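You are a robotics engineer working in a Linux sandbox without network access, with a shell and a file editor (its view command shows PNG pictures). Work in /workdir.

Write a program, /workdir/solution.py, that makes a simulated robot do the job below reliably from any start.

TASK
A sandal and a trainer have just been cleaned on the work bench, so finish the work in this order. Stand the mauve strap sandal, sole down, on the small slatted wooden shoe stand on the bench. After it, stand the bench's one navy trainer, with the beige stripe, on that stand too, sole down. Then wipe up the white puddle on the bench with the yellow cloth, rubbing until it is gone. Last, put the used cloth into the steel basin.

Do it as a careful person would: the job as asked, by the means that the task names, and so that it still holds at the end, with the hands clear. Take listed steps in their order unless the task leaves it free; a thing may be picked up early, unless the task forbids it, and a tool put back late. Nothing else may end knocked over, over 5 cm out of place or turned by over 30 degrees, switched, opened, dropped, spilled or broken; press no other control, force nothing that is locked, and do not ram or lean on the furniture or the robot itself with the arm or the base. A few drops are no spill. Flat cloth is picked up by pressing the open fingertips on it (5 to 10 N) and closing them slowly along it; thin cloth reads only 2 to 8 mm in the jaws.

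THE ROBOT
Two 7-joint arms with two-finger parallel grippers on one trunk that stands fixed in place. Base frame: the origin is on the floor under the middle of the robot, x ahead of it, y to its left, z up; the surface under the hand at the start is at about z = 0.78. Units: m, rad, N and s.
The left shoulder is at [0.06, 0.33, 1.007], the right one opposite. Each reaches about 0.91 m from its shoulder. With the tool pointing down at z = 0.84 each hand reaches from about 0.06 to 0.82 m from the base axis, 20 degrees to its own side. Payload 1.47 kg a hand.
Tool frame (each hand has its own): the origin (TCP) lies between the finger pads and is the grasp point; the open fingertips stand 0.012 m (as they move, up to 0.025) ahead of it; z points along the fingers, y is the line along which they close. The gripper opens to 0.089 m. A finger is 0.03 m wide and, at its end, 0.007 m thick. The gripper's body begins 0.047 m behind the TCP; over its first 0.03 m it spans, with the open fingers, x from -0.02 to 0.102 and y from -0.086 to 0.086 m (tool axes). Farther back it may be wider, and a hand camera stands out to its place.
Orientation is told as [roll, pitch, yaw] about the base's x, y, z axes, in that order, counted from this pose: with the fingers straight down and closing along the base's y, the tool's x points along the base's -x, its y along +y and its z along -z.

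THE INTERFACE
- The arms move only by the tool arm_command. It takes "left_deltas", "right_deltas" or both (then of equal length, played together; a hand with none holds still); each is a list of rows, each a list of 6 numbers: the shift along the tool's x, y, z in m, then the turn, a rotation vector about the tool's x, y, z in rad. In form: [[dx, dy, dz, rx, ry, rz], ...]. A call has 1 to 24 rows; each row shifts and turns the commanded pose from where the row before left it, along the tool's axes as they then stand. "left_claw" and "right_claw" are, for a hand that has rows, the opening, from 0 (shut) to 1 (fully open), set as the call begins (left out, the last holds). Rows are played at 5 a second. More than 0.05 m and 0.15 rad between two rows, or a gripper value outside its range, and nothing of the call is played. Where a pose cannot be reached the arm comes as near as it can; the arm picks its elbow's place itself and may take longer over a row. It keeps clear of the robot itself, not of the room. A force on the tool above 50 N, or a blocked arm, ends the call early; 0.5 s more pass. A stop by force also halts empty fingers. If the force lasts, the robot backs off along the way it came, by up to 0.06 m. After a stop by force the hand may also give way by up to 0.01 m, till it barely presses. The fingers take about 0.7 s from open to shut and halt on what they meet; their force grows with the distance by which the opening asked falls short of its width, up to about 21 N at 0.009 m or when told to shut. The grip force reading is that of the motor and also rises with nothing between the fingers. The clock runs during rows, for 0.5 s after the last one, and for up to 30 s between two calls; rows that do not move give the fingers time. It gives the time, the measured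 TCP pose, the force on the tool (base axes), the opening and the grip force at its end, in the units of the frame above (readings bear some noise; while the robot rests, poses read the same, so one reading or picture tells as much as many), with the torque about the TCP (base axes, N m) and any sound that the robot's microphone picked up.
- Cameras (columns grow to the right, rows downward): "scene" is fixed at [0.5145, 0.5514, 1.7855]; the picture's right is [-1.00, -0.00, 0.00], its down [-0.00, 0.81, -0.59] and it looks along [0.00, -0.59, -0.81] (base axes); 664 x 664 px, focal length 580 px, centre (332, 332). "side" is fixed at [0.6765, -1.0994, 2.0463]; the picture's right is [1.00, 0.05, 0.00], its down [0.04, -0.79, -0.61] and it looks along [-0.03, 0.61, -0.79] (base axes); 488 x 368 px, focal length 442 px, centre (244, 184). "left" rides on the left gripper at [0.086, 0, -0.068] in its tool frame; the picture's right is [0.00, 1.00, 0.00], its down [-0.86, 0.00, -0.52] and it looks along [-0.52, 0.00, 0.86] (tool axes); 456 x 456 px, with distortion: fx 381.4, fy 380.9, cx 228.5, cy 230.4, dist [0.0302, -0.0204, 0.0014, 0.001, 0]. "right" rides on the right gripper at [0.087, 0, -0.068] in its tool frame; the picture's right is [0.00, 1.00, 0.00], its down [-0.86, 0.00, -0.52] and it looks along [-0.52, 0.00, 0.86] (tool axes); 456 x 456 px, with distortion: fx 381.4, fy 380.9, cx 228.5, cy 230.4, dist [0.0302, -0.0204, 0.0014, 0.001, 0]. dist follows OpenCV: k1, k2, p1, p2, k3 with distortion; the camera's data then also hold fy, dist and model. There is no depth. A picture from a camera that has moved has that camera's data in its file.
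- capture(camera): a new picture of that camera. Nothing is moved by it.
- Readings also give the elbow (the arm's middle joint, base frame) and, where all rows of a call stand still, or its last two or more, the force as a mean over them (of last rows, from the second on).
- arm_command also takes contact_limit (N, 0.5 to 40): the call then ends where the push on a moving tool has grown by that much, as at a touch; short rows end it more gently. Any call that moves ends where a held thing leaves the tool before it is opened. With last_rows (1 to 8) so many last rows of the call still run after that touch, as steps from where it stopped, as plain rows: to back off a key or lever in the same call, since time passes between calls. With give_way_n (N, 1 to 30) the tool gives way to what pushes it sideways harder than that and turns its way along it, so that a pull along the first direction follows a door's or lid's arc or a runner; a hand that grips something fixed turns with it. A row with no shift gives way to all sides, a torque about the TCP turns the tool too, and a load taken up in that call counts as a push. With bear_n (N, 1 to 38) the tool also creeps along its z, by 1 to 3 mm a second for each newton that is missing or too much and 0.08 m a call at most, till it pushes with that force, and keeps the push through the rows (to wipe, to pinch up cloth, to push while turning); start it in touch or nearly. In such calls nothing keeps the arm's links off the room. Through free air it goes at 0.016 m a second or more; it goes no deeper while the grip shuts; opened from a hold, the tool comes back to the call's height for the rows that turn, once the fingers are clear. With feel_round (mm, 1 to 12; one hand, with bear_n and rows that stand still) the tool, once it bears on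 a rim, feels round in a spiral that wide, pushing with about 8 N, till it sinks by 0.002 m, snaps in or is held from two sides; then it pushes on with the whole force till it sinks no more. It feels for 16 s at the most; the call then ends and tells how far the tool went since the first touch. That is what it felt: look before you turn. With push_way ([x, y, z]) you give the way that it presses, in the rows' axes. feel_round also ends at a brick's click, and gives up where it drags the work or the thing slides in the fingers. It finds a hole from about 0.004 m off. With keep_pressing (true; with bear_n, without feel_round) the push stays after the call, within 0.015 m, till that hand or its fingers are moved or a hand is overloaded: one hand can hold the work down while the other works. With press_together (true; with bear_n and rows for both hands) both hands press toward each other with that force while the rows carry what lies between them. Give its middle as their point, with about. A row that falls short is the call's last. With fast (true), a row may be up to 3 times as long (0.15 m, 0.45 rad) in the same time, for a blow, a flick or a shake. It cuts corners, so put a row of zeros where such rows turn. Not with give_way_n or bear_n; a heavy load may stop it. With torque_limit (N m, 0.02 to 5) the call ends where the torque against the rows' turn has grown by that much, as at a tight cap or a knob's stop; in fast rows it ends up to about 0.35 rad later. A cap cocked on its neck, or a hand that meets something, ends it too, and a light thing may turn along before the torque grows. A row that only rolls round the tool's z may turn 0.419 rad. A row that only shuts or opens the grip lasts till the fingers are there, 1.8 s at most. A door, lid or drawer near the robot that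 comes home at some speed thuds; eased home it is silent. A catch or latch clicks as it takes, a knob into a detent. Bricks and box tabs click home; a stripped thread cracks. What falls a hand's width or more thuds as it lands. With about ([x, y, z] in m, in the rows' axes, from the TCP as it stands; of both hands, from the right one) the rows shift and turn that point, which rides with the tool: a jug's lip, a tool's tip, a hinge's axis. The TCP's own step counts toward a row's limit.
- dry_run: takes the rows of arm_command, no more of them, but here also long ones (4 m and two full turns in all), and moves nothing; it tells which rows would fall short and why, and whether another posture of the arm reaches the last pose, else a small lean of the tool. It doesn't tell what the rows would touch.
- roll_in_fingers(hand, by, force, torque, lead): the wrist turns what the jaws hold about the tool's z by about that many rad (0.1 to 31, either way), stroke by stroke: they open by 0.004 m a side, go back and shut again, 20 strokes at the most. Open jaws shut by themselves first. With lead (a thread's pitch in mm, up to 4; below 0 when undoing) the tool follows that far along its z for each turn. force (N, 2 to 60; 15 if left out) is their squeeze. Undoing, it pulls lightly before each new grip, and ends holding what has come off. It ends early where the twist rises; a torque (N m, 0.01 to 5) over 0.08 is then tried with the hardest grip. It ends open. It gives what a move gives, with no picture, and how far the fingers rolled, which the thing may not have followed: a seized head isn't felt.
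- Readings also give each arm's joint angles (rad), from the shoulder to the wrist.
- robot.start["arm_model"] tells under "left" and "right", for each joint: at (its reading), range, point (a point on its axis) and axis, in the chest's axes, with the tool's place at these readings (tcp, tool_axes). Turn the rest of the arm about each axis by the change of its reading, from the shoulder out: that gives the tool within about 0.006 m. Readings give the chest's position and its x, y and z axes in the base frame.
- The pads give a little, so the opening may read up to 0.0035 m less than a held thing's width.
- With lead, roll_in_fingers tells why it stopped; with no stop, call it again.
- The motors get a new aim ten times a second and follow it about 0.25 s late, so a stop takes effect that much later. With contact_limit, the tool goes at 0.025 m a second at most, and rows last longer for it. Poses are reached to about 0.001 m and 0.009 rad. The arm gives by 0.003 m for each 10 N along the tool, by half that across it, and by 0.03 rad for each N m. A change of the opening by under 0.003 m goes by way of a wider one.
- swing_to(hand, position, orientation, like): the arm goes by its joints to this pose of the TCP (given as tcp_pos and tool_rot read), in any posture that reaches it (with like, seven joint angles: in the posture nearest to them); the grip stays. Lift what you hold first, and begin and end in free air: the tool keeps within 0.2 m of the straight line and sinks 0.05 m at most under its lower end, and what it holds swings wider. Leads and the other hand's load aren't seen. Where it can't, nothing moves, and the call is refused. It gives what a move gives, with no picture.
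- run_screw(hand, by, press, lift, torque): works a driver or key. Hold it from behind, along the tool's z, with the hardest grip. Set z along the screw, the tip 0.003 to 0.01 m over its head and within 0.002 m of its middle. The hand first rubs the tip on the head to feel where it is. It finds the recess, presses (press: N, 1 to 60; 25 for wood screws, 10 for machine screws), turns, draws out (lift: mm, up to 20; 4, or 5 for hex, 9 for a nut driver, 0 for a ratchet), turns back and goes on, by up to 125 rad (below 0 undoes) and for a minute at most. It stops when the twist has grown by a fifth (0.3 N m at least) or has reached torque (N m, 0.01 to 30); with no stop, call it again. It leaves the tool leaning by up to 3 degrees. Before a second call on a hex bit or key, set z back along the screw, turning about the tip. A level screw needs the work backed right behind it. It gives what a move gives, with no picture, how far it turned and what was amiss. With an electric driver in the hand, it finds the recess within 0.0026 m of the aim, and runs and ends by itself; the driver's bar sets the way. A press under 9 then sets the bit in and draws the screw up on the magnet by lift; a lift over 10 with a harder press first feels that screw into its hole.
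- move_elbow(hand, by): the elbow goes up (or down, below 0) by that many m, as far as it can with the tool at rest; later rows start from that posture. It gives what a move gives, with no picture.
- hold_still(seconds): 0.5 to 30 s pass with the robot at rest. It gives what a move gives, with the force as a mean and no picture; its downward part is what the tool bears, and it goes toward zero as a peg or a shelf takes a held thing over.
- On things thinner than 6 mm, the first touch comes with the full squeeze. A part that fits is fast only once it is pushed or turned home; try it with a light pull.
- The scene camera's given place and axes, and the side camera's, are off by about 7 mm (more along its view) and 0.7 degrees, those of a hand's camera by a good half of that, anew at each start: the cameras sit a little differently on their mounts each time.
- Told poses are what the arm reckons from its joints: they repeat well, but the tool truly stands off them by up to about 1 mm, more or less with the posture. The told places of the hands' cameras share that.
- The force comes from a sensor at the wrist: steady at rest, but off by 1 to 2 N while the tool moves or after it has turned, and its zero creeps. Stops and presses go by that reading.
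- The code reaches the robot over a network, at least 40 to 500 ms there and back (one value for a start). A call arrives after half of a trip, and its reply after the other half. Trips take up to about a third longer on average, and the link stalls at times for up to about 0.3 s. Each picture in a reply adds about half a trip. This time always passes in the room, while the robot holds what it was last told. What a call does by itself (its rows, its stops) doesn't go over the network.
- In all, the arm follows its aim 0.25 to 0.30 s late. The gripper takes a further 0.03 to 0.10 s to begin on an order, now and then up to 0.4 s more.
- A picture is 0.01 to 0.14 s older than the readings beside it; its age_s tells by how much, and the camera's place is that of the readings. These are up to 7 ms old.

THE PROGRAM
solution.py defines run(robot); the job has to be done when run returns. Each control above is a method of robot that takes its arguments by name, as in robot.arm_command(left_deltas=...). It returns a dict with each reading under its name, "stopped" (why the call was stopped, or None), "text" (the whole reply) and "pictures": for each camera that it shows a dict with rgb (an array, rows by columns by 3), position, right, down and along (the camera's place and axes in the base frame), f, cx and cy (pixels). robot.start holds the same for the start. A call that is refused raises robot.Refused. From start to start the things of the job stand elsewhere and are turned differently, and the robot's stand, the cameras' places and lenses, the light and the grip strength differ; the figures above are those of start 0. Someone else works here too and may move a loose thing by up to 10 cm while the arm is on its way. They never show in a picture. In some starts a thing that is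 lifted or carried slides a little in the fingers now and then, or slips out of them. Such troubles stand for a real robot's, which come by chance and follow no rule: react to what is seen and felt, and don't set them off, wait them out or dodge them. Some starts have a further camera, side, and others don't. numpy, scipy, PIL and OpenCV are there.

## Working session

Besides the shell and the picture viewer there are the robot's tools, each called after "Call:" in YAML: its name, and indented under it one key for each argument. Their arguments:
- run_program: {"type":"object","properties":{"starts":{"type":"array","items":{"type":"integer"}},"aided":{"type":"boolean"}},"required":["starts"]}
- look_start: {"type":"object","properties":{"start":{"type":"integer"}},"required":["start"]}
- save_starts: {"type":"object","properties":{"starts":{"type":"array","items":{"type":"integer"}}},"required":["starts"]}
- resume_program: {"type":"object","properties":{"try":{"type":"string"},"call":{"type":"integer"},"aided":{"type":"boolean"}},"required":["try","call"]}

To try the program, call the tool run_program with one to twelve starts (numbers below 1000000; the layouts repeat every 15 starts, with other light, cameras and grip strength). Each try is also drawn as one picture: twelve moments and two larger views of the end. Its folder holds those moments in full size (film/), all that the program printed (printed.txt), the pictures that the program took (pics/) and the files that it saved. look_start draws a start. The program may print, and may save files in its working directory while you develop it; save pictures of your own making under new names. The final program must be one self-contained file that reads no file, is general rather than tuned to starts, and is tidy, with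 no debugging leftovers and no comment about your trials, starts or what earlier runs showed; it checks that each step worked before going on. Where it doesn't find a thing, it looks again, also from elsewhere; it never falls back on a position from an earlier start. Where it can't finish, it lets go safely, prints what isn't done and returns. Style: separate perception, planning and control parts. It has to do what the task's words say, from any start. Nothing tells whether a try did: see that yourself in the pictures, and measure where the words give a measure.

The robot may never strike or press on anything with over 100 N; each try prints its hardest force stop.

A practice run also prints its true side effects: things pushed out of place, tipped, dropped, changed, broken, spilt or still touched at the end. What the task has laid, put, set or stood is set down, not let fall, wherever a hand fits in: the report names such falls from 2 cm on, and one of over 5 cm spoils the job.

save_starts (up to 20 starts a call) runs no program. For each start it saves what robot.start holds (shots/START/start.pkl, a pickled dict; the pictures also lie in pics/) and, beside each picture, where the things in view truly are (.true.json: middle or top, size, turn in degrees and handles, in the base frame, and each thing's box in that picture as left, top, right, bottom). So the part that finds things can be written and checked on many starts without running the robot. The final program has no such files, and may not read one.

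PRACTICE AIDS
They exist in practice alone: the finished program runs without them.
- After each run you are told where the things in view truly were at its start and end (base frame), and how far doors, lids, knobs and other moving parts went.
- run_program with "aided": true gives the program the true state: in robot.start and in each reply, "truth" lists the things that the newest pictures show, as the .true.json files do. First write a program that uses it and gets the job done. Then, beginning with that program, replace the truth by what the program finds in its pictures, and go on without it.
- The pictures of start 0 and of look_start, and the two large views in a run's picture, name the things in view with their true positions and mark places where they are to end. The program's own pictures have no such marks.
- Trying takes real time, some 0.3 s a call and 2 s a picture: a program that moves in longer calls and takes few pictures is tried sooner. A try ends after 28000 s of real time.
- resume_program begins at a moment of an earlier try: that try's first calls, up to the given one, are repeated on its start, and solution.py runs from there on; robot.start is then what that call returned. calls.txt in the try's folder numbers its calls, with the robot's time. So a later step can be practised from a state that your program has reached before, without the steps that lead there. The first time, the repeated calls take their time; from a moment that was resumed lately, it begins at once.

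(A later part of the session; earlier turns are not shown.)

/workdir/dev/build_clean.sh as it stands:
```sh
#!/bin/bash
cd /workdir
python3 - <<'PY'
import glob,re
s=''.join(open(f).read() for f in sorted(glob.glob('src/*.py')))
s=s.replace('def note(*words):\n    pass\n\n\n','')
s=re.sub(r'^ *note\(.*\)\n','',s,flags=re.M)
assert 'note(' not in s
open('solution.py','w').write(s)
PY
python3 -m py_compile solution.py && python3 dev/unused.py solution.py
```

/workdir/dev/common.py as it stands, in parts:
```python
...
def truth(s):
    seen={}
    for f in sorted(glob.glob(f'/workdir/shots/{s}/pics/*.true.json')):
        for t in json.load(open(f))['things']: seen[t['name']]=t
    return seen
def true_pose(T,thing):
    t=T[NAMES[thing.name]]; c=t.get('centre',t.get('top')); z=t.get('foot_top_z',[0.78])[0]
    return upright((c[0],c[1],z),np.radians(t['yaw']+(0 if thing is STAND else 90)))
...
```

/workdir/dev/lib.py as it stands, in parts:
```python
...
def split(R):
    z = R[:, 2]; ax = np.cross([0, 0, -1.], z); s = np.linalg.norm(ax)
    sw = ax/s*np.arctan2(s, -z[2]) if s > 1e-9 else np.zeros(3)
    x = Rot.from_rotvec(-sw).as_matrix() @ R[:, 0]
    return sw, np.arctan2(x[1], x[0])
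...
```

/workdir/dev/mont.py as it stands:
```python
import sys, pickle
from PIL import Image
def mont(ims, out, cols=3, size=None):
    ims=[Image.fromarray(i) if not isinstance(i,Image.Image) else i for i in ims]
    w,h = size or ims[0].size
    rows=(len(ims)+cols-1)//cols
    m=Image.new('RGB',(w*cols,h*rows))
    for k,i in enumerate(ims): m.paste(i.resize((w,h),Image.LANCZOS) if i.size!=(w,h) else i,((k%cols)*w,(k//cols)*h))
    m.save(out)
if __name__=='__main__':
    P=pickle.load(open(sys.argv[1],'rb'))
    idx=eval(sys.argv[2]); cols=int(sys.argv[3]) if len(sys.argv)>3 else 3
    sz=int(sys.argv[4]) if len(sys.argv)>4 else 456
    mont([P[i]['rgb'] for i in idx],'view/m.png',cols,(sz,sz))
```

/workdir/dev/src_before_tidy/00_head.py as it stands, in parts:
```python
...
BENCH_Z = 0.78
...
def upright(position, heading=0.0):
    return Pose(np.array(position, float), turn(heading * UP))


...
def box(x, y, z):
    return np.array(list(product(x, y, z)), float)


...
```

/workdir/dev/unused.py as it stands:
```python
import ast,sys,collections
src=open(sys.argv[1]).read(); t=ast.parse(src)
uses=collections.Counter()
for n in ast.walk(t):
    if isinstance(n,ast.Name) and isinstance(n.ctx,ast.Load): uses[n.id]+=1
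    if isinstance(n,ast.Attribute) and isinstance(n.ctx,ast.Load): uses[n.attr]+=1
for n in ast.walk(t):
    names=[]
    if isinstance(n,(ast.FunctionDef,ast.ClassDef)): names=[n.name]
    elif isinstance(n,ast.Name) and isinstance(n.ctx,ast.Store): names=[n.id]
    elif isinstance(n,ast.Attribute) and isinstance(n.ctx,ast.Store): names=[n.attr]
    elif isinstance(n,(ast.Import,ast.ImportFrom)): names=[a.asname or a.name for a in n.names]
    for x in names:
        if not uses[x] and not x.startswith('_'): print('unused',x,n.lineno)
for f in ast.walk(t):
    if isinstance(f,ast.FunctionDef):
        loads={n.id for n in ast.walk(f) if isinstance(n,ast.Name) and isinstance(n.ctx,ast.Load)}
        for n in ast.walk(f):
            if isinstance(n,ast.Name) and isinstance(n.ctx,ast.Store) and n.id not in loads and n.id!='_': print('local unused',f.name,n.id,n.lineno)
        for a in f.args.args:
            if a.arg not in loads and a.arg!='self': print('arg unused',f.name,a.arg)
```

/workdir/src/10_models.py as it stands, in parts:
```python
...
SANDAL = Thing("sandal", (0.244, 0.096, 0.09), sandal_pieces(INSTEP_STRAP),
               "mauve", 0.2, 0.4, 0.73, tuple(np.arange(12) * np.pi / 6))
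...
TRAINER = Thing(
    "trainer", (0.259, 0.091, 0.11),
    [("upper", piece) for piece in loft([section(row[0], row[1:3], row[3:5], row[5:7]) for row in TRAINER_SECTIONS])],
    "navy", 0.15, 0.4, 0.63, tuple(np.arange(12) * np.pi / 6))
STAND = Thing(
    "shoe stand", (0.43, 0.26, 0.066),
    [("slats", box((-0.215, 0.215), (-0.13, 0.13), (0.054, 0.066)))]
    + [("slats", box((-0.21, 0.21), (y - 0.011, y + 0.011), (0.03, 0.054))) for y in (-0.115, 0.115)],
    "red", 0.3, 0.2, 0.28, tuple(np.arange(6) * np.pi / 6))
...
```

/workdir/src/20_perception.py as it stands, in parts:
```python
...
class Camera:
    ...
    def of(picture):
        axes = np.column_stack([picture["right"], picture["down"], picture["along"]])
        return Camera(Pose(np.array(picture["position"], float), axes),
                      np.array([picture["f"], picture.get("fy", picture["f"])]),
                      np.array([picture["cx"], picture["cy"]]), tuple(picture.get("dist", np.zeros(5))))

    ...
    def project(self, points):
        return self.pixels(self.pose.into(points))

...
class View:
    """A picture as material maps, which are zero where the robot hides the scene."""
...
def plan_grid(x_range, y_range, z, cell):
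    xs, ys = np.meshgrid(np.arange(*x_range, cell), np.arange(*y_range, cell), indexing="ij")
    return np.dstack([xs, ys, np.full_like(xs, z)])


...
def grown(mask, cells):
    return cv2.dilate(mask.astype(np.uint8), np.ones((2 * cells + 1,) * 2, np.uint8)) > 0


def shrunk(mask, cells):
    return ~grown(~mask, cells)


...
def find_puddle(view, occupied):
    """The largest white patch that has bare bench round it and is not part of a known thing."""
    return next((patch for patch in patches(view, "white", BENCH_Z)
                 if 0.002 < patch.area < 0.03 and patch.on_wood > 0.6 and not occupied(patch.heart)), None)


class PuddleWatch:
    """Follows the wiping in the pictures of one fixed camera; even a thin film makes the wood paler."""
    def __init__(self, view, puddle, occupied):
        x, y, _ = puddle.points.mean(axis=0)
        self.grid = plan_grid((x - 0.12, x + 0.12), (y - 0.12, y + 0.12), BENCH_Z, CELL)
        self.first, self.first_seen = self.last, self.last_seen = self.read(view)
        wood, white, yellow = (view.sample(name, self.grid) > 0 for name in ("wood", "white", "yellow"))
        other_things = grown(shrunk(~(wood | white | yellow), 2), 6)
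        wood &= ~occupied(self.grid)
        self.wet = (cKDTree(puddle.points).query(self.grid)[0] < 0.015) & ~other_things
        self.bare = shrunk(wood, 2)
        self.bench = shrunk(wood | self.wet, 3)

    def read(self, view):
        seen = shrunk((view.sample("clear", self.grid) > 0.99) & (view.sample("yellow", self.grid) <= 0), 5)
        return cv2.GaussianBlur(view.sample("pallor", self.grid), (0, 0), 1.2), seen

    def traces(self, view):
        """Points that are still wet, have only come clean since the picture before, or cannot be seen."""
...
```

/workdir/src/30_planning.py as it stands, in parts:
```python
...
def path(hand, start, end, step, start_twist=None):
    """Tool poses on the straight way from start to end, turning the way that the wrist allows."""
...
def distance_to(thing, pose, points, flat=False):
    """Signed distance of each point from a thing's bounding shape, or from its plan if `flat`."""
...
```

View /workdir/runs/012_start300/film.png

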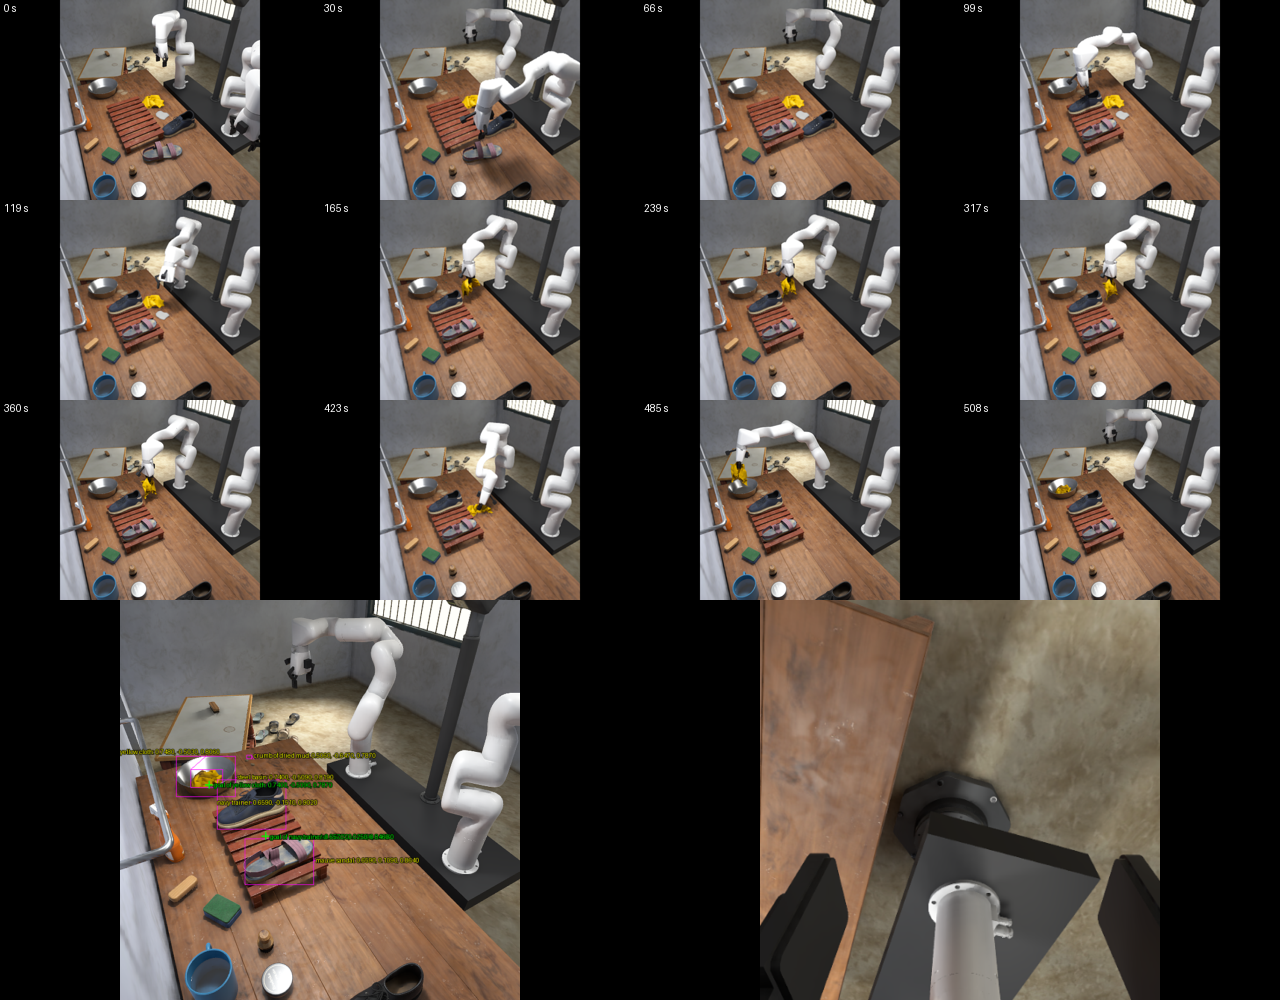

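```bash
cd /workdir && cat > dev/pics.py <<'EOF'
from common import *
from PIL import Image
def load(run):
    out=[]
    for f in sorted(glob.glob(f'/workdir/runs/{run}/pics/*.png')):
        p=json.load(open(f[:-4]+'.json')); p['rgb']=np.array(Image.open(f).convert('RGB')); n,c=f.split('/')[-1][:-4].split('_'); p['n']=int(n); p['cam']=c
        out.append(p)
    return out
def plan_view(p,c,r=0.14,cell=0.001):
    g=plan_grid((c[0]-r,c[0]+r),(c[1]-r,c[1]+r),BENCH_Z,cell); px=Camera.of(p).project(g).astype(np.float32)
    return cv2.remap(p['rgb'],px[...,0],px[...,1],cv2.INTER_CUBIC)[::-1,::-1].copy()
EOF
cat > dev/t10.py <<'EOF'
from pics import *
P=[p for p in load('012_start300') if p['cam']=='scene' and p['n']>=62]
st=upright((0.657,-0.025,BENCH_Z),np.pi/2)
known=[(STAND,st),(TRAINER,upright((0.659,-0.151,0.846),0)),(SANDAL,upright((0.659,0.109,0.846),0))]
occ=lambda pts: np.min([distance_to(t,p,pts,True) for t,p in known],axis=0)<0.02
V=lambda p:View(p['rgb'],Camera.of(p),[])
v=V(P[0]); pud=find_puddle(v,occ); print(pud.heart,pud.area); w=PuddleWatch(v,pud,occ); c=pud.points.mean(axis=0)
ims=[plan_view(P[0],c)]
for p in P[2:]:
    t=w.traces(V(p)); print(p['n'],len(t), np.round(t.mean(axis=0)-c,3) if len(t) else '')
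    im=plan_view(p,c)
    for q in t:
        i,j=((c[:2]+0.14-q[:2])/0.001).astype(int)
        if 0<=i<280 and 0<=j<280: im[i,j]=(0,255,0)
    ims.append(im)
mont(ims[:12],'view/m.png',4,(280,280))
EOF
python3 dev/t10.py
```

```text
[ 0.428 -0.01   0.78 ] 0.006764
90 1878 [-0.     0.001 -0.   ]
103 556 [-0.004  0.009  0.   ]
116 1 [ 0.012 -0.102  0.   ]
129 1 [ 0.012 -0.102  0.   ]
142 1 [ 0.012 -0.102  0.   ]
155 1 [ 0.012 -0.102  0.   ]
167 1 [ 0.012 -0.102  0.   ]
179 1 [ 0.012 -0.102  0.   ]
191 1 [ 0.012 -0.102  0.   ]
193 1 [ 0.012 -0.102  0.   ]
201 1 [ 0.012 -0.102  0.   ]
202 1 [ 0.012 -0.102  0.   ]
```

View /workdir/view/m.png

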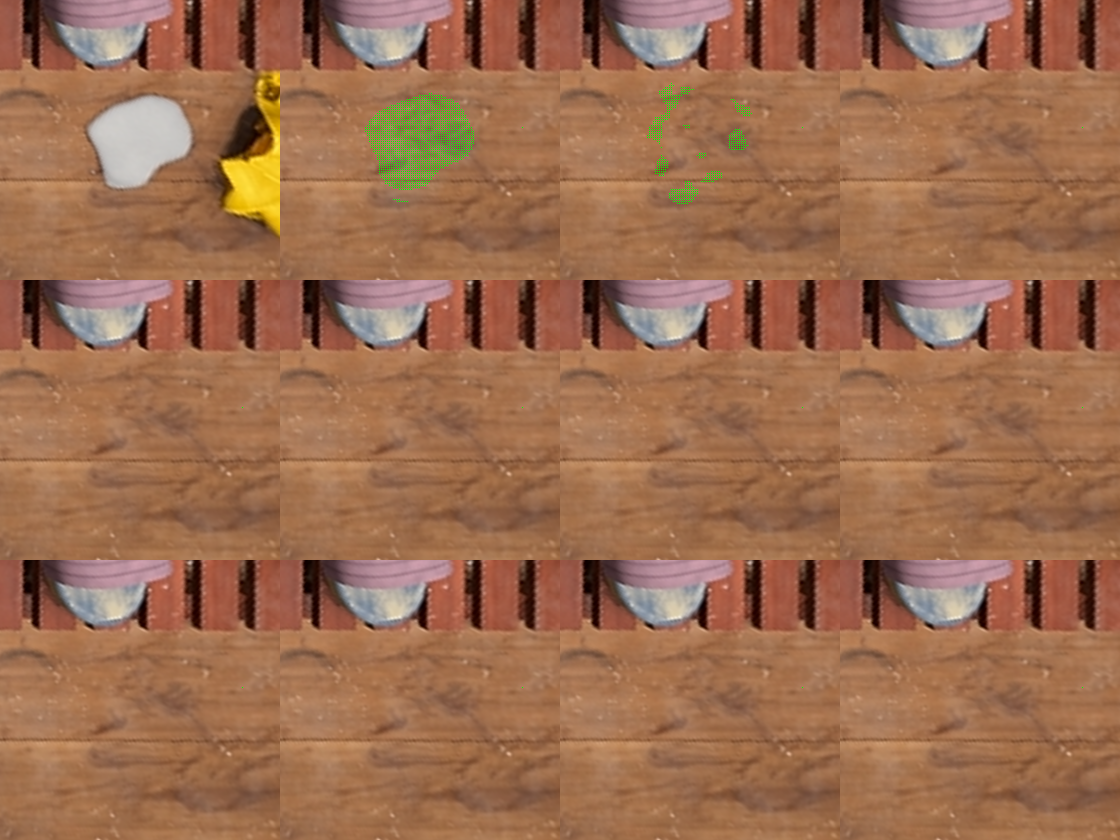

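```bash
cd /workdir && cat > dev/t11.py <<'EOF'
from pics import *
import sys
STANDS={}
for s in range(15):
    T=truth(s); STANDS[s]=true_pose(T,STAND)
rows=[]
for run in sys.argv[2:]:
    s=int(run.split('start')[1]); st=STANDS[s%15]
    P=[p for p in load(run) if p['cam']=='scene']
    c=st.p+[-0.222,0.01,0]
    rows+= [plan_view(P[0],c,0.1,0.001), plan_view(P[-1],c,0.1,0.001)]
    for im in rows[-2:]: cv2.putText(im,str(s),(4,194),cv2.FONT_HERSHEY_SIMPLEX,0.5,(255,255,255),1)
mont(rows,sys.argv[1],6,(200,200))
ends=[]
for run in sys.argv[2:]:
    s=int(run.split('start')[1]); st=STANDS[s%15]
    p=[p for p in load(run) if p['cam']=='scene'][-1]
    px=Camera.of(p).project(st.p+box((-0.3,0.2),(-0.62,0.3),(0,0.1))); lo=np.clip(px.min(0),0,664).astype(int); hi=np.clip(px.max(0),0,664).astype(int)
    m=(lo+hi)//2; r=max(hi-lo)//2; lo=np.clip(m-r,0,664-2*r if r<332 else 0); im=p['rgb'][lo[1]:lo[1]+2*r,lo[0]:lo[0]+2*r].copy(); im=cv2.resize(im,(320,320),interpolation=cv2.INTER_AREA)
    cv2.putText(im,str(s),(4,314),cv2.FONT_HERSHEY_SIMPLEX,0.5,(255,255,255),1); ends.append(im)
mont(ends,sys.argv[1].replace('.png','_end.png'),4,(320,320))
EOF
python3 dev/t11.py view/wipe012.png $(cd runs; ls -d 012_*); cat runs/012_*/printed.txt
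```

```text
Not done in full: marks still show where the puddle was.
```

View /workdir/view/wipe012.png

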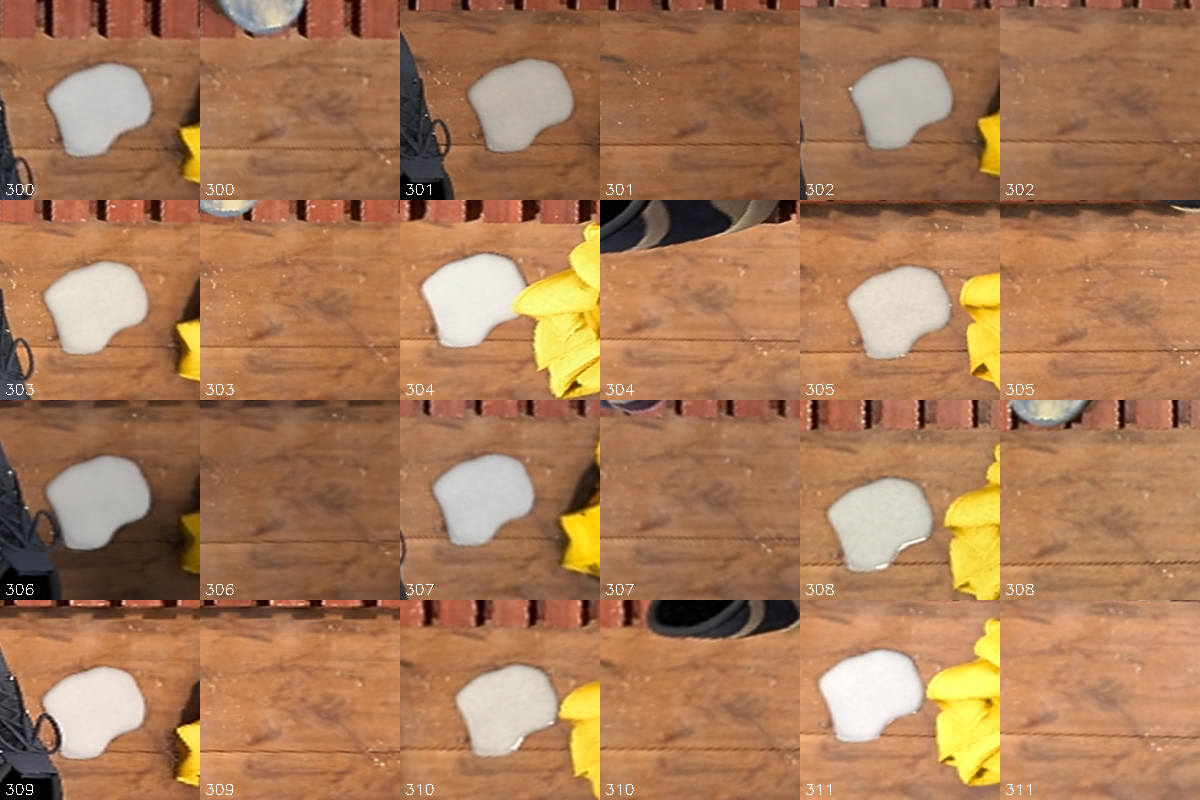

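View /workdir/view/wipe012_end.png

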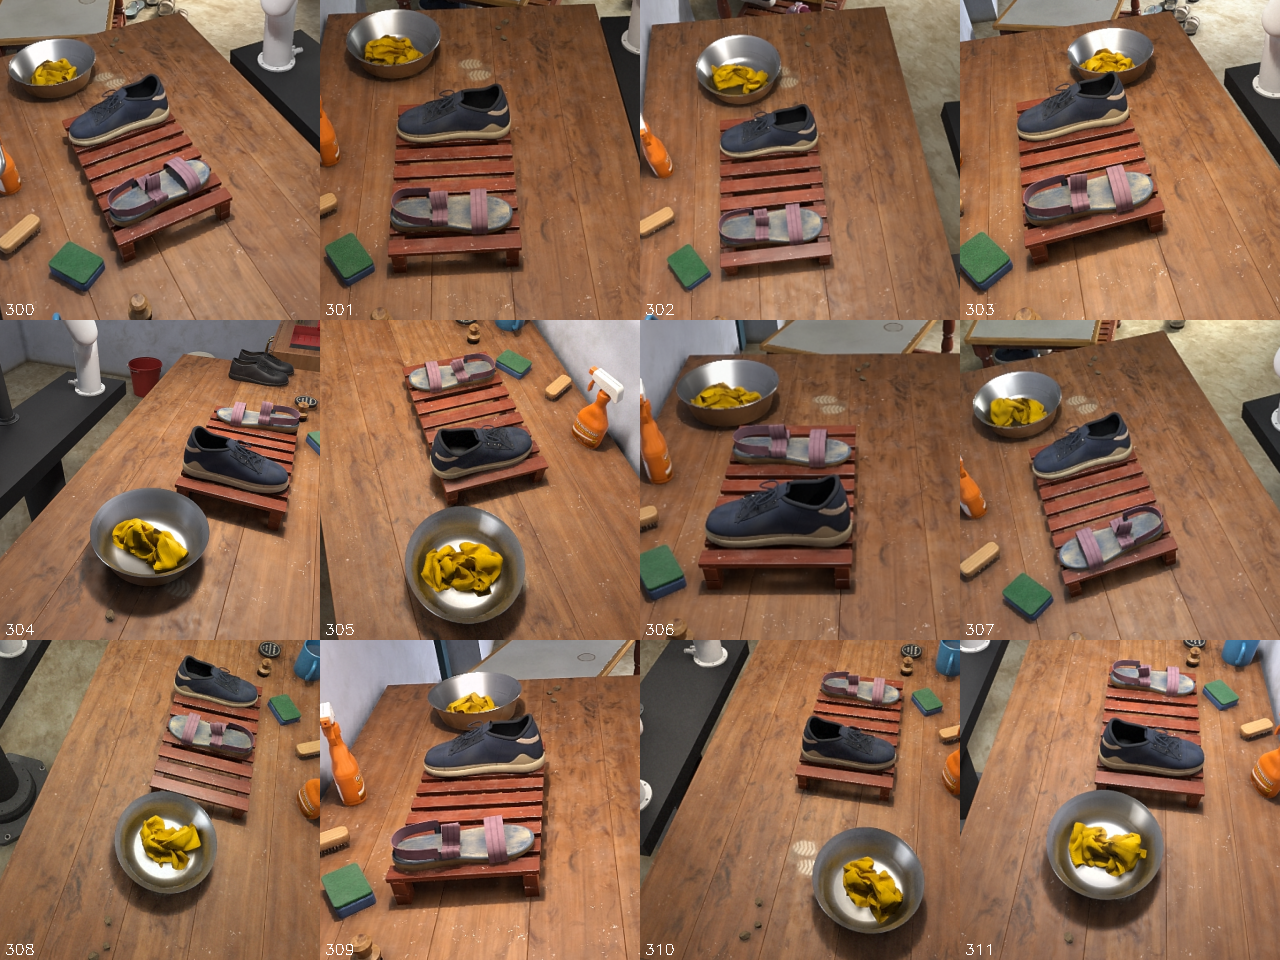

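```bash
cd /workdir && for s in 300 301 304 307 310 311; do echo -n "$s: "; ls runs/012_start$s/pics | grep png | sed 's/.png//; s/_scene/S/; s/_left/L/; s/_right/R/; s/_side/D/' | tr '\n' ' '; echo; done
cat > dev/t12.py <<'EOF'
from pics import *
import sys
for run in sys.argv[1:]:
    s=int(run.split('start')[1]); st=true_pose(truth(s%15),STAND); st=upright((*st.p[:2],BENCH_Z),st.heading)
    A=load(run)
    # reference: the scene picture just before the basin is inspected = last of the run of four scene pictures
    idx=[i for i in range(len(A)-4) if all(A[i+k]['cam']=='scene' and A[i+k]['n']==A[i]['n']+k for k in range(4))]
    i0=idx[0]+3
    known=[(STAND,st)]
    occ=lambda pts: np.min([distance_to(t,p,pts,True) for t,p in known],axis=0)<0.02
    V=lambda p:View(p['rgb'],Camera.of(p),[])
    v=V(A[i0]); pud=find_puddle(v,occ); w=PuddleWatch(v,pud,occ)
    later=[p for p in A[i0+1:] if p['cam']=='scene'][1:]
    print(s, 'bare',w.bare.sum(), 'usable',(w.bare&w.first_seen).sum(), [(p['n'],len(w.traces(V(p)))) for p in later])
EOF
python3 dev/t12.py $(cd runs; ls -d 012_*)
```

```text
300: 000L 000R 000S 000D 005S 006S 009L 010S 012L 016L 025S 032L 033S 038R 042R 050S 056R 059S 060S 061S 062S 064R 067R 068S 070R 074R 090S 103S 116S 129S 142S 155S 167S 179S 191S 193S 199R 201S 202S 
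301: 000L 000R 000S 000D 008S 009S 011L 012S 014L 018L 026S 033L 034S 036L 040L 048S 054L 057S 058S 059S 060S 062R 065R 066S 068R 072R 087S 100S 110S 112S 119R 121S 122S 
304: 000L 000R 000S 000D 007S 008S 011L 012S 014L 018L 026S 033L 034S 038R 042R 050S 056R 059S 060S 061S 062S 064R 067R 068S 070R 074R 090S 103S 116S 118S 125R 127S 128S 
307: 000L 000R 000S 000D 005S 006S 009L 010S 012L 016L 024S 031L 032S 036R 040R 049S 055R 058S 059S 060S 061S 063R 066R 067S 069R 073R 088S 101S 114S 116S 123R 125S 126S 
310: 000L 000R 000S 000D 007S 008S 011L 012S 015L 019L 027S 034L 035S 040R 044R 052S 058R 061S 062S 063S 064S 066R 069R 070S 072R 076R 092S 105S 117S 119S 126R 128S 129S 
311: 000L 000R 000S 000D 007S 008S 011L 012S 014L 018L 027S 034L 035S 040R 044R 055S 057R 061R 068S 074R 076S 077S 078S 079S 081R 084R 085S 087R 091R 106S 118S 130S 132S 139R 141S 142S 
300 bare 7848 usable 7618 [(90, 1878), (103, 556), (116, 1), (129, 1), (142, 1), (155, 1), (167, 1), (179, 1), (191, 1), (193, 1), (201, 1), (202, 1)]
301 bare 8159 usable 7911 [(87, 1935), (100, 2407), (110, 0), (112, 0), (121, 0), (122, 0)]
302 bare 7945 usable 7670 [(92, 1738), (102, 418), (115, 0), (117, 0), (126, 0), (127, 0)]
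303 bare 8343 usable 8109 [(92, 1784), (105, 813), (115, 0), (117, 0), (126, 0), (127, 0)]
304 bare 5797 usable 5540 [(90, 1627), (103, 115), (116, 0), (118, 4953), (127, 2365), (128, 0)]
305 bare 7747 usable 7456 [(87, 1797), (97, 1862), (107, 0), (110, 4760), (119, 2488), (120, 0)]
306 bare 8006 usable 7763 [(89, 1985), (102, 2124), (112, 0), (114, 0), (123, 0), (124, 0)]
307 bare 7850 usable 7580 [(88, 2079), (101, 2414), (114, 0), (116, 0), (125, 0), (126, 0)]
308 bare 8319 usable 8028 [(84, 1788), (97, 1146), (110, 0), (112, 3523), (121, 3793), (122, 0)]
309 bare 8285 usable 8091 [(85, 1942), (96, 2606), (107, 0), (109, 0), (118, 0), (119, 0)]
310 bare 7206 usable 6946 [(92, 1878), (105, 146), (117, 138), (119, 4172), (128, 1933), (129, 0)]
311 bare 6706 usable 6458 [(106, 1963), (118, 1689), (130, 164), (132, 2899), (141, 813), (142, 0)]
```

```bash
cd /workdir && sed -n 32,70p runs/012_start311/calls.txt | tr '\n' ';'; ls runs/012_start311/film; python3 - <<'EOF'
import sys; sys.path.insert(0,'dev')
from pics import *
P={p['n']:p for p in load('012_start311') if p['n']>0}
mont([P[n]['rgb'] for n in (35,44,55,61)],'view/m.png',4,(332,332))
EOF
```

```text
32 82.4 s capture;33 84.2 s arm_command;34 87.5 s arm_command;35 89.3 s arm_command;36 91.8 s arm_command;37 97.8 s arm_command;38 99.2 s arm_command;39 100.5 s arm_command;40 102.1 s arm_command;41 102.4 s capture;42 106.0 s arm_command;43 106.3 s capture;44 108.8 s arm_command;45 110.2 s arm_command;46 110.5 s capture;47 112.2 s arm_command;48 115.5 s arm_command;49 117.4 s arm_command;50 119.2 s arm_command;51 120.8 s arm_command;52 121.2 s capture;53 123.9 s arm_command;54 125.1 s arm_command;55 127.2 s arm_command;56 129.3 s arm_command;57 129.7 s capture;58 134.1 s arm_command;59 134.4 s capture;60 135.2 s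 capture;61 135.8 s capture;62 138.5 s capture;63 142.5 s arm_command;64 142.8 s capture;65 146.1 s arm_command;66 146.4 s capture;67 147.1 s capture;68 149.5 s arm_command;69 149.9 s capture;70 155.5 s arm_command;00_0s.png
01_19s.png
02_41s.png
03_65s.png
04_82s.png
05_109s.png
06_134s.png
07_146s.png
08_178s.png
09_232s.png
10_272s.png
11_296s.png
```

View /workdir/view/m.png

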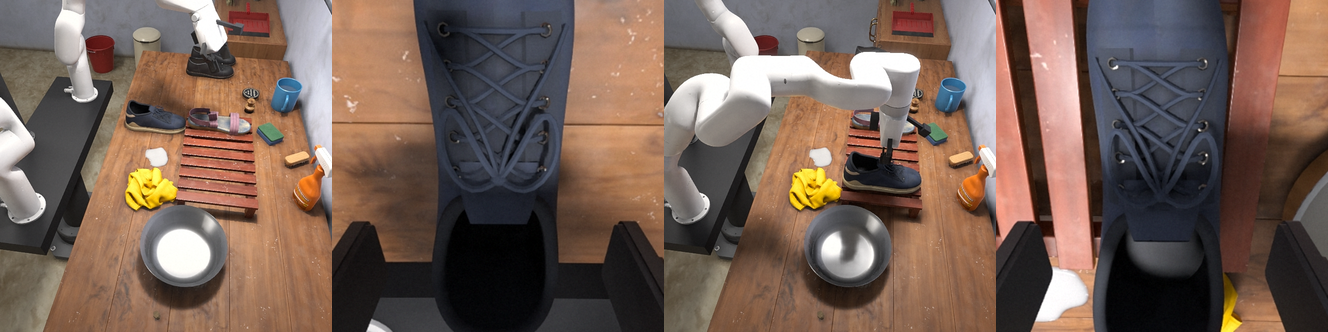

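```bash
cd /workdir && sed -n 20,47p runs/012_start311/calls.txt | tr '\n' ';'; echo; sed -n 20,42p runs/012_start310/calls.txt | tr '\n' ';'; echo; grep -v "pic" runs/011_start146/log.txt | sed -n '/hover trainer/,/set down/p' | cut -c1-170
```

```text
20 53.4 s capture;21 59.0 s arm_command;22 60.6 s arm_command;23 62.4 s arm_command;24 64.7 s arm_command;25 65.0 s capture;26 65.5 s capture;27 70.7 s arm_command;28 76.0 s arm_command;29 76.3 s capture;30 80.1 s arm_command;31 82.0 s arm_command;32 82.4 s capture;33 84.2 s arm_command;34 87.5 s arm_command;35 89.3 s arm_command;36 91.8 s arm_command;37 97.8 s arm_command;38 99.2 s arm_command;39 100.5 s arm_command;40 102.1 s arm_command;41 102.4 s capture;42 106.0 s arm_command;43 106.3 s capture;44 108.8 s arm_command;45 110.2 s arm_command;46 110.5 s capture;47 112.2 s arm_command;
20 55.8 s capture;21 61.5 s arm_command;22 63.4 s arm_command;23 65.5 s arm_command;24 68.0 s arm_command;25 68.5 s capture;26 69.2 s capture;27 75.5 s arm_command;28 81.2 s arm_command;29 81.6 s capture;30 85.9 s arm_command;31 88.0 s arm_command;32 88.5 s capture;33 90.4 s arm_command;34 93.8 s arm_command;35 95.6 s arm_command;36 97.8 s arm_command;37 103.4 s arm_command;38 103.7 s capture;39 106.5 s arm_command;40 107.9 s arm_command;41 110.0 s arm_command;42 112.6 s arm_command;
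[73] hover trainer [0.44  0.109 0.78 ] -0deg t0 m0.86 k0.73 a0.63 s0.79 ERR [-10.  -1.   0.] -0 tilt 0
      74 arm_ r  p[0.4383, 0.109, 0.8961] w0.0887 F[-0.2, 1.3, -0.3] q[0.531, 0.457, 0.394, 1.677, -0.199, 1.045, 0.988]  
      77 arm_ r {'contact_limit': 5} p[0.4382, 0.1093, 0.8406] w0.0887 F[-0.2, 0.3, -0.4] q[0.546, 0.531, 0.368, 1.735, -0.234, 0.918, 1.011]  
      79 arm_ r {'right_claw': 0.0} p[0.4375, 0.1091, 0.8411] w0.078 F[-0.9, -0.3, 0.1] q[0.546, 0.529, 0.368, 1.737, -0.234, 0.92, 1.012]  
      81 arm_ r  p[0.4234, 0.1094, 0.8787] w0.078 F[-0.4, 0.2, -2.7] q[0.546, 0.449, 0.389, 1.744, -0.201, 0.99, 1.014]  
      86 arm_ r  p[0.6961, -0.2048, 0.9367] w0.078 F[-0.4, 0.1, -2.6] q[0.082, 0.668, 0.176, 1.196, -0.115, 1.286, 0.253]  
[86] recheck shoe stand [ 0.706 -0.061  0.78 ] 90deg t0 m0.43 k0.51 a0.97 s0.99 ERR [-14.  -1.   0.] -180 tilt 0 False
      89 arm_ r {'contact_limit': 5} p[0.6962, -0.2046, 0.9071] w0.078 F[0.4, 0.1, -2.2] q[0.08, 0.682, 0.173, 1.257, -0.119, 1.21, 0.255] STOP stopped in row 5 (right ha
[89] set down True
```

```bash
cd /workdir && cat > solution.py <<'EOF'
def run(robot):
    print(robot.start["stopped"])
    print(robot.start["text"][:1500])
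EOF
```

```text
(no output)
```

Call:
resume_program:
  try: "012_start311"
  call: 37
  aided: true

```text
start 311: the program ran to its end; ended at 98 s after 0 calls; force stops 0; side effects: striped trainer r is still touched; picture: runs/013_start311/film.png
truly, at the start (base frame, m): mauve sandal middle [0.598, 0.314, 0.798], turned -55.0 degrees; slatted shoe stand top [0.707, -0.075, 0.846], turned -90.0 degrees; navy trainer middle [0.45, 0.11, 0.836], turned -90.0 degrees; yellow cloth middle [0.475, -0.225, 0.796], its own corners [[0.395, -0.21, 0.781], [0.469, -0.279, 0.78], [0.572, -0.262, 0.815], [0.449, -0.177, 0.802]], 21% lying open; steel basin middle [0.615, -0.438, 0.819], turned 91.0 degrees; sandal heel strap middle [0.529, 0.268, 0.819], its own corners [[0.542, 0.323, 0.807], [0.586, 0.26, 0.807], [0.586, 0.26, 0.829], [0.542, 0.323, 0.829]], 25% lying open; sandal instep strap middle [0.576, 0.307, 0.843], its own corners [[0.545, 0.325, 0.804], [0.59, 0.263, 0.804], [0.614, 0.28, 0.804], [0.57, 0.343, 0.804]], 52% lying open
truly, at the end (base frame, m): mauve sandal middle [0.705, 0.074, 0.864], turned -90.0 degrees; slatted shoe stand top [0.707, -0.075, 0.846], turned -90.0 degrees; navy trainer middle [0.705, -0.203, 0.904], turned -89.0 degrees; yellow cloth middle [0.475, -0.225, 0.796], its own corners [[0.395, -0.21, 0.781], [0.469, -0.279, 0.78], [0.572, -0.262, 0.815], [0.449, -0.177, 0.802]], 21% lying open; steel basin middle [0.615, -0.438, 0.819], turned 91.0 degrees; slatted shoe stand middle [0.707, -0.075, 0.813], turned -90.0 degrees; sandal instep strap middle [0.681, 0.074, 0.883], its own corners [[0.669, 0.114, 0.87], [0.669, 0.038, 0.87], [0.699, 0.037, 0.87], [0.699, 0.114, 0.87]], 52% lying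 open; sandal toe strap middle [0.76, 0.074, 0.88], its own corners [[0.744, 0.122, 0.852], [0.744, 0.027, 0.852], [0.776, 0.027, 0.852], [0.776, 0.122, 0.852]], 73% lying open; small spray bottle trigger middle [0.989, -0.161, 0.96], turned to -0.0 degrees (shut 0.0, open 20.0); sandal heel strap middle [0.622, 0.078, 0.884], its own corners [[0.665, 0.114, 0.873], [0.665, 0.038, 0.873], [0.665, 0.038, 0.895], [0.665, 0.114, 0.895]], 24% lying open; small spray bottle middle [1.0, -0.19, 0.892], turned -70.0 degrees; nail brush middle [1.005, -0.02, 0.797], turned 28.0 degrees; sponge middle [0.92, 0.11, 0.796]
truly, parts that move: small spray bottle trigger turns from 0 (shut) to 20 (open) degrees: -0 at the start, -0 to -0 on the way, -0 at the end
None
time: 97.8
left_tcp_pos: [0.1775, 0.6919, 1.0857]
left_tool_rot: [-0.004, 0.002, -1.886]
left_contact_force: [0.5, 0.2, -0.1]
left_wrist_torque: [-0.03, 0.09, 0.0]
left_gripper_width: 0.0887
left_gripper_force: 0.1
left_joint angles: [-0.883, -0.351, -0.304, 2.033, -0.106, 1.442, 0.099]
left_elbow: [0.014, 0.2991, 1.2991]
right_tcp_pos: [0.6958, -0.2051, 0.9373]
right_tool_rot: [0.0, -0.002, -3.135]
right_contact_force: [0.1, -0.5, -1.5]
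right_wrist_torque: [-0.03, -0.08, -0.03]
right_gripper_width: 0.0673
right_gripper_force: 28.2
right_joint angles: [0.059, 0.672, 0.211, 1.19, -0.136, 1.293, 0.257]
right_elbow: [0.281, -0.306, 1.2042]
right joints allow a turn about the tool's z of: [2.967, -3.491]
chest position: [0.0002, 0.0, 1.0072]
chest axes: [[1.0, 0.0, 0.0], [0.0, 1.0, 0.0], [0.0, 0.0, 1.0]]
```

```bash
cd /workdir && python3 - <<'EOF'
f='src/20_perception.py'; s=open(f).read()
a='''        self.bare = shrunk(wood, 2)
'''
b='''        tinted_by_cloth = grown(yellow, 15)
        self.bare = shrunk(wood, 2) & ~tinted_by_cloth
'''
assert s.count(a)==1; open(f,'w').write(s.replace(a,b))
EOF
dev/build_clean.sh; python3 dev/t12.py $(cd runs; ls -d 012_*) | cut -c1-130; cat dev/t_watch_all.py | head -30; python3 dev/t_watch_all.py $(cd runs; ls -d 011_* 007_*) 2>&1 | tail -14
```

```text
unused run 1448
300 bare 6343 usable 6343 [(90, 1877), (103, 557), (116, 0), (129, 0), (142, 0), (155, 0), (167, 0), (179, 0), (191, 0), (193, 0),
301 bare 6618 usable 6618 [(87, 1933), (100, 2406), (110, 0), (112, 0), (121, 0), (122, 0)]
302 bare 6381 usable 6381 [(92, 1737), (102, 420), (115, 0), (117, 0), (126, 0), (127, 0)]
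303 bare 6829 usable 6829 [(92, 1783), (105, 814), (115, 0), (117, 0), (126, 0), (127, 0)]
304 bare 4510 usable 4510 [(90, 1626), (103, 119), (116, 0), (118, 4986), (127, 2439), (128, 0)]
305 bare 6242 usable 6242 [(87, 1793), (97, 1863), (107, 0), (110, 4696), (119, 2251), (120, 0)]
306 bare 6482 usable 6482 [(89, 1984), (102, 2120), (112, 0), (114, 0), (123, 0), (124, 0)]
307 bare 6301 usable 6301 [(88, 2065), (101, 2415), (114, 0), (116, 0), (125, 0), (126, 0)]
308 bare 6677 usable 6677 [(84, 1769), (97, 1144), (110, 0), (112, 2409), (121, 3806), (122, 0)]
309 bare 6783 usable 6783 [(85, 1941), (96, 2608), (107, 0), (109, 0), (118, 0), (119, 0)]
310 bare 5723 usable 5723 [(92, 1744), (105, 30), (117, 0), (119, 4448), (128, 2778), (129, 0)]
311 bare 5318 usable 5318 [(106, 1804), (118, 1538), (130, 14), (132, 2874), (141, 564), (142, 0)]
from common import *
import re
ims=[]
for r in sys.argv[1:]:
    P=pickle.load(open(f'/workdir/runs/{r}/pics.pkl','rb')); L=open(f'runs/{r}/log.txt').read().split('\n')
    idx=[int(a.split()[1]) for a,b in zip(L,L[1:]) if a.startswith('   pic') and '] traces' in b]
    k=next(i for i,l in enumerate(L) if '] puddle' in l)
    first=[int(a.split()[1]) for a in L[:k] if a.startswith('   pic') and 'scene' in a]
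    first=[i for i in first if np.linalg.norm(np.array(P[i]['state']['right_tcp_pos'])-park_pose('right').p)<0.03][-1]
    T={}
    for p in P[:first+1]: T.update({t['name']:t for t in p['truth'] or []})
    V0=lambda i: View(P[i]['rgb'],Camera.of(P[i]),pieces_of(P[i]['state'],'scene'))
    T0={t['name']:t for p in P[:4] for t in p['truth']}
    st=true_pose(T0,STAND); bias=st.p-fit(STAND,st,V0(1),0.032).p
    def V(i): v=V0(i); v.camera=v.camera.shifted(bias); return v
    job=Job.__new__(Job); job.poses={t.name:true_pose(T,t) for t in THINGS.values()}
    v=V(first); pud=find_puddle(v,job.occupied); w=PuddleWatch(v,pud,job.occupied)
    core=cKDTree(pud.points).query(w.grid)[0]<0.002
    print(r,'puddle watched %.2f'%w.wet[core].mean(),[len(w.traces(V(i))) for i in idx])
    px=v.camera.project(w.grid).astype(np.float32)
    for i in (first,idx[min(2,len(idx)-1)]): ims.append(cv2.remap(P[i]['rgb'],px[...,0],px[...,1],1)[::-1,::-1].copy())
mont(ims[0::2]+ims[1::2],'/workdir/view/m.png',len(ims)//2,(200,200))
007_start19 puddle watched 1.00 [1944, 2005, 0]
007_start20 puddle watched 1.00 [2082, 2674, 0]
007_start22 puddle watched 1.00 [1786, 1215, 0]
007_start23 puddle watched 1.00 [1950, 2576, 0]
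007_start24 puddle watched 1.00 [2054, 2619, 0]
007_start26 puddle watched 1.00 [2016, 2838, 0, 0, 0, 0, 0, 0, 0]
011_start135 puddle watched 1.00 [1813, 630, 0]
011_start137 puddle watched 1.00 [1887, 2472, 0]
011_start140 puddle watched 1.00 [1719, 1941, 0]
011_start143 puddle watched 1.00 [1944, 2459, 0]
011_start144 puddle watched 0.94 [1530, 1789, 0, 0, 0, 0, 0, 0, 0]
011_start146 puddle watched 1.00 [1757, 1219, 0]
```

```bash
cd /workdir && dev/build_clean.sh && cp solution.py dev/clean_v2.py && diff dev/clean_v1.py solution.py
```

```text
unused run 1448
536c536,537
<         self.bare = shrunk(wood, 2)
---
>         tinted_by_cloth = grown(yellow, 15)
>         self.bare = shrunk(wood, 2) & ~tinted_by_cloth
```

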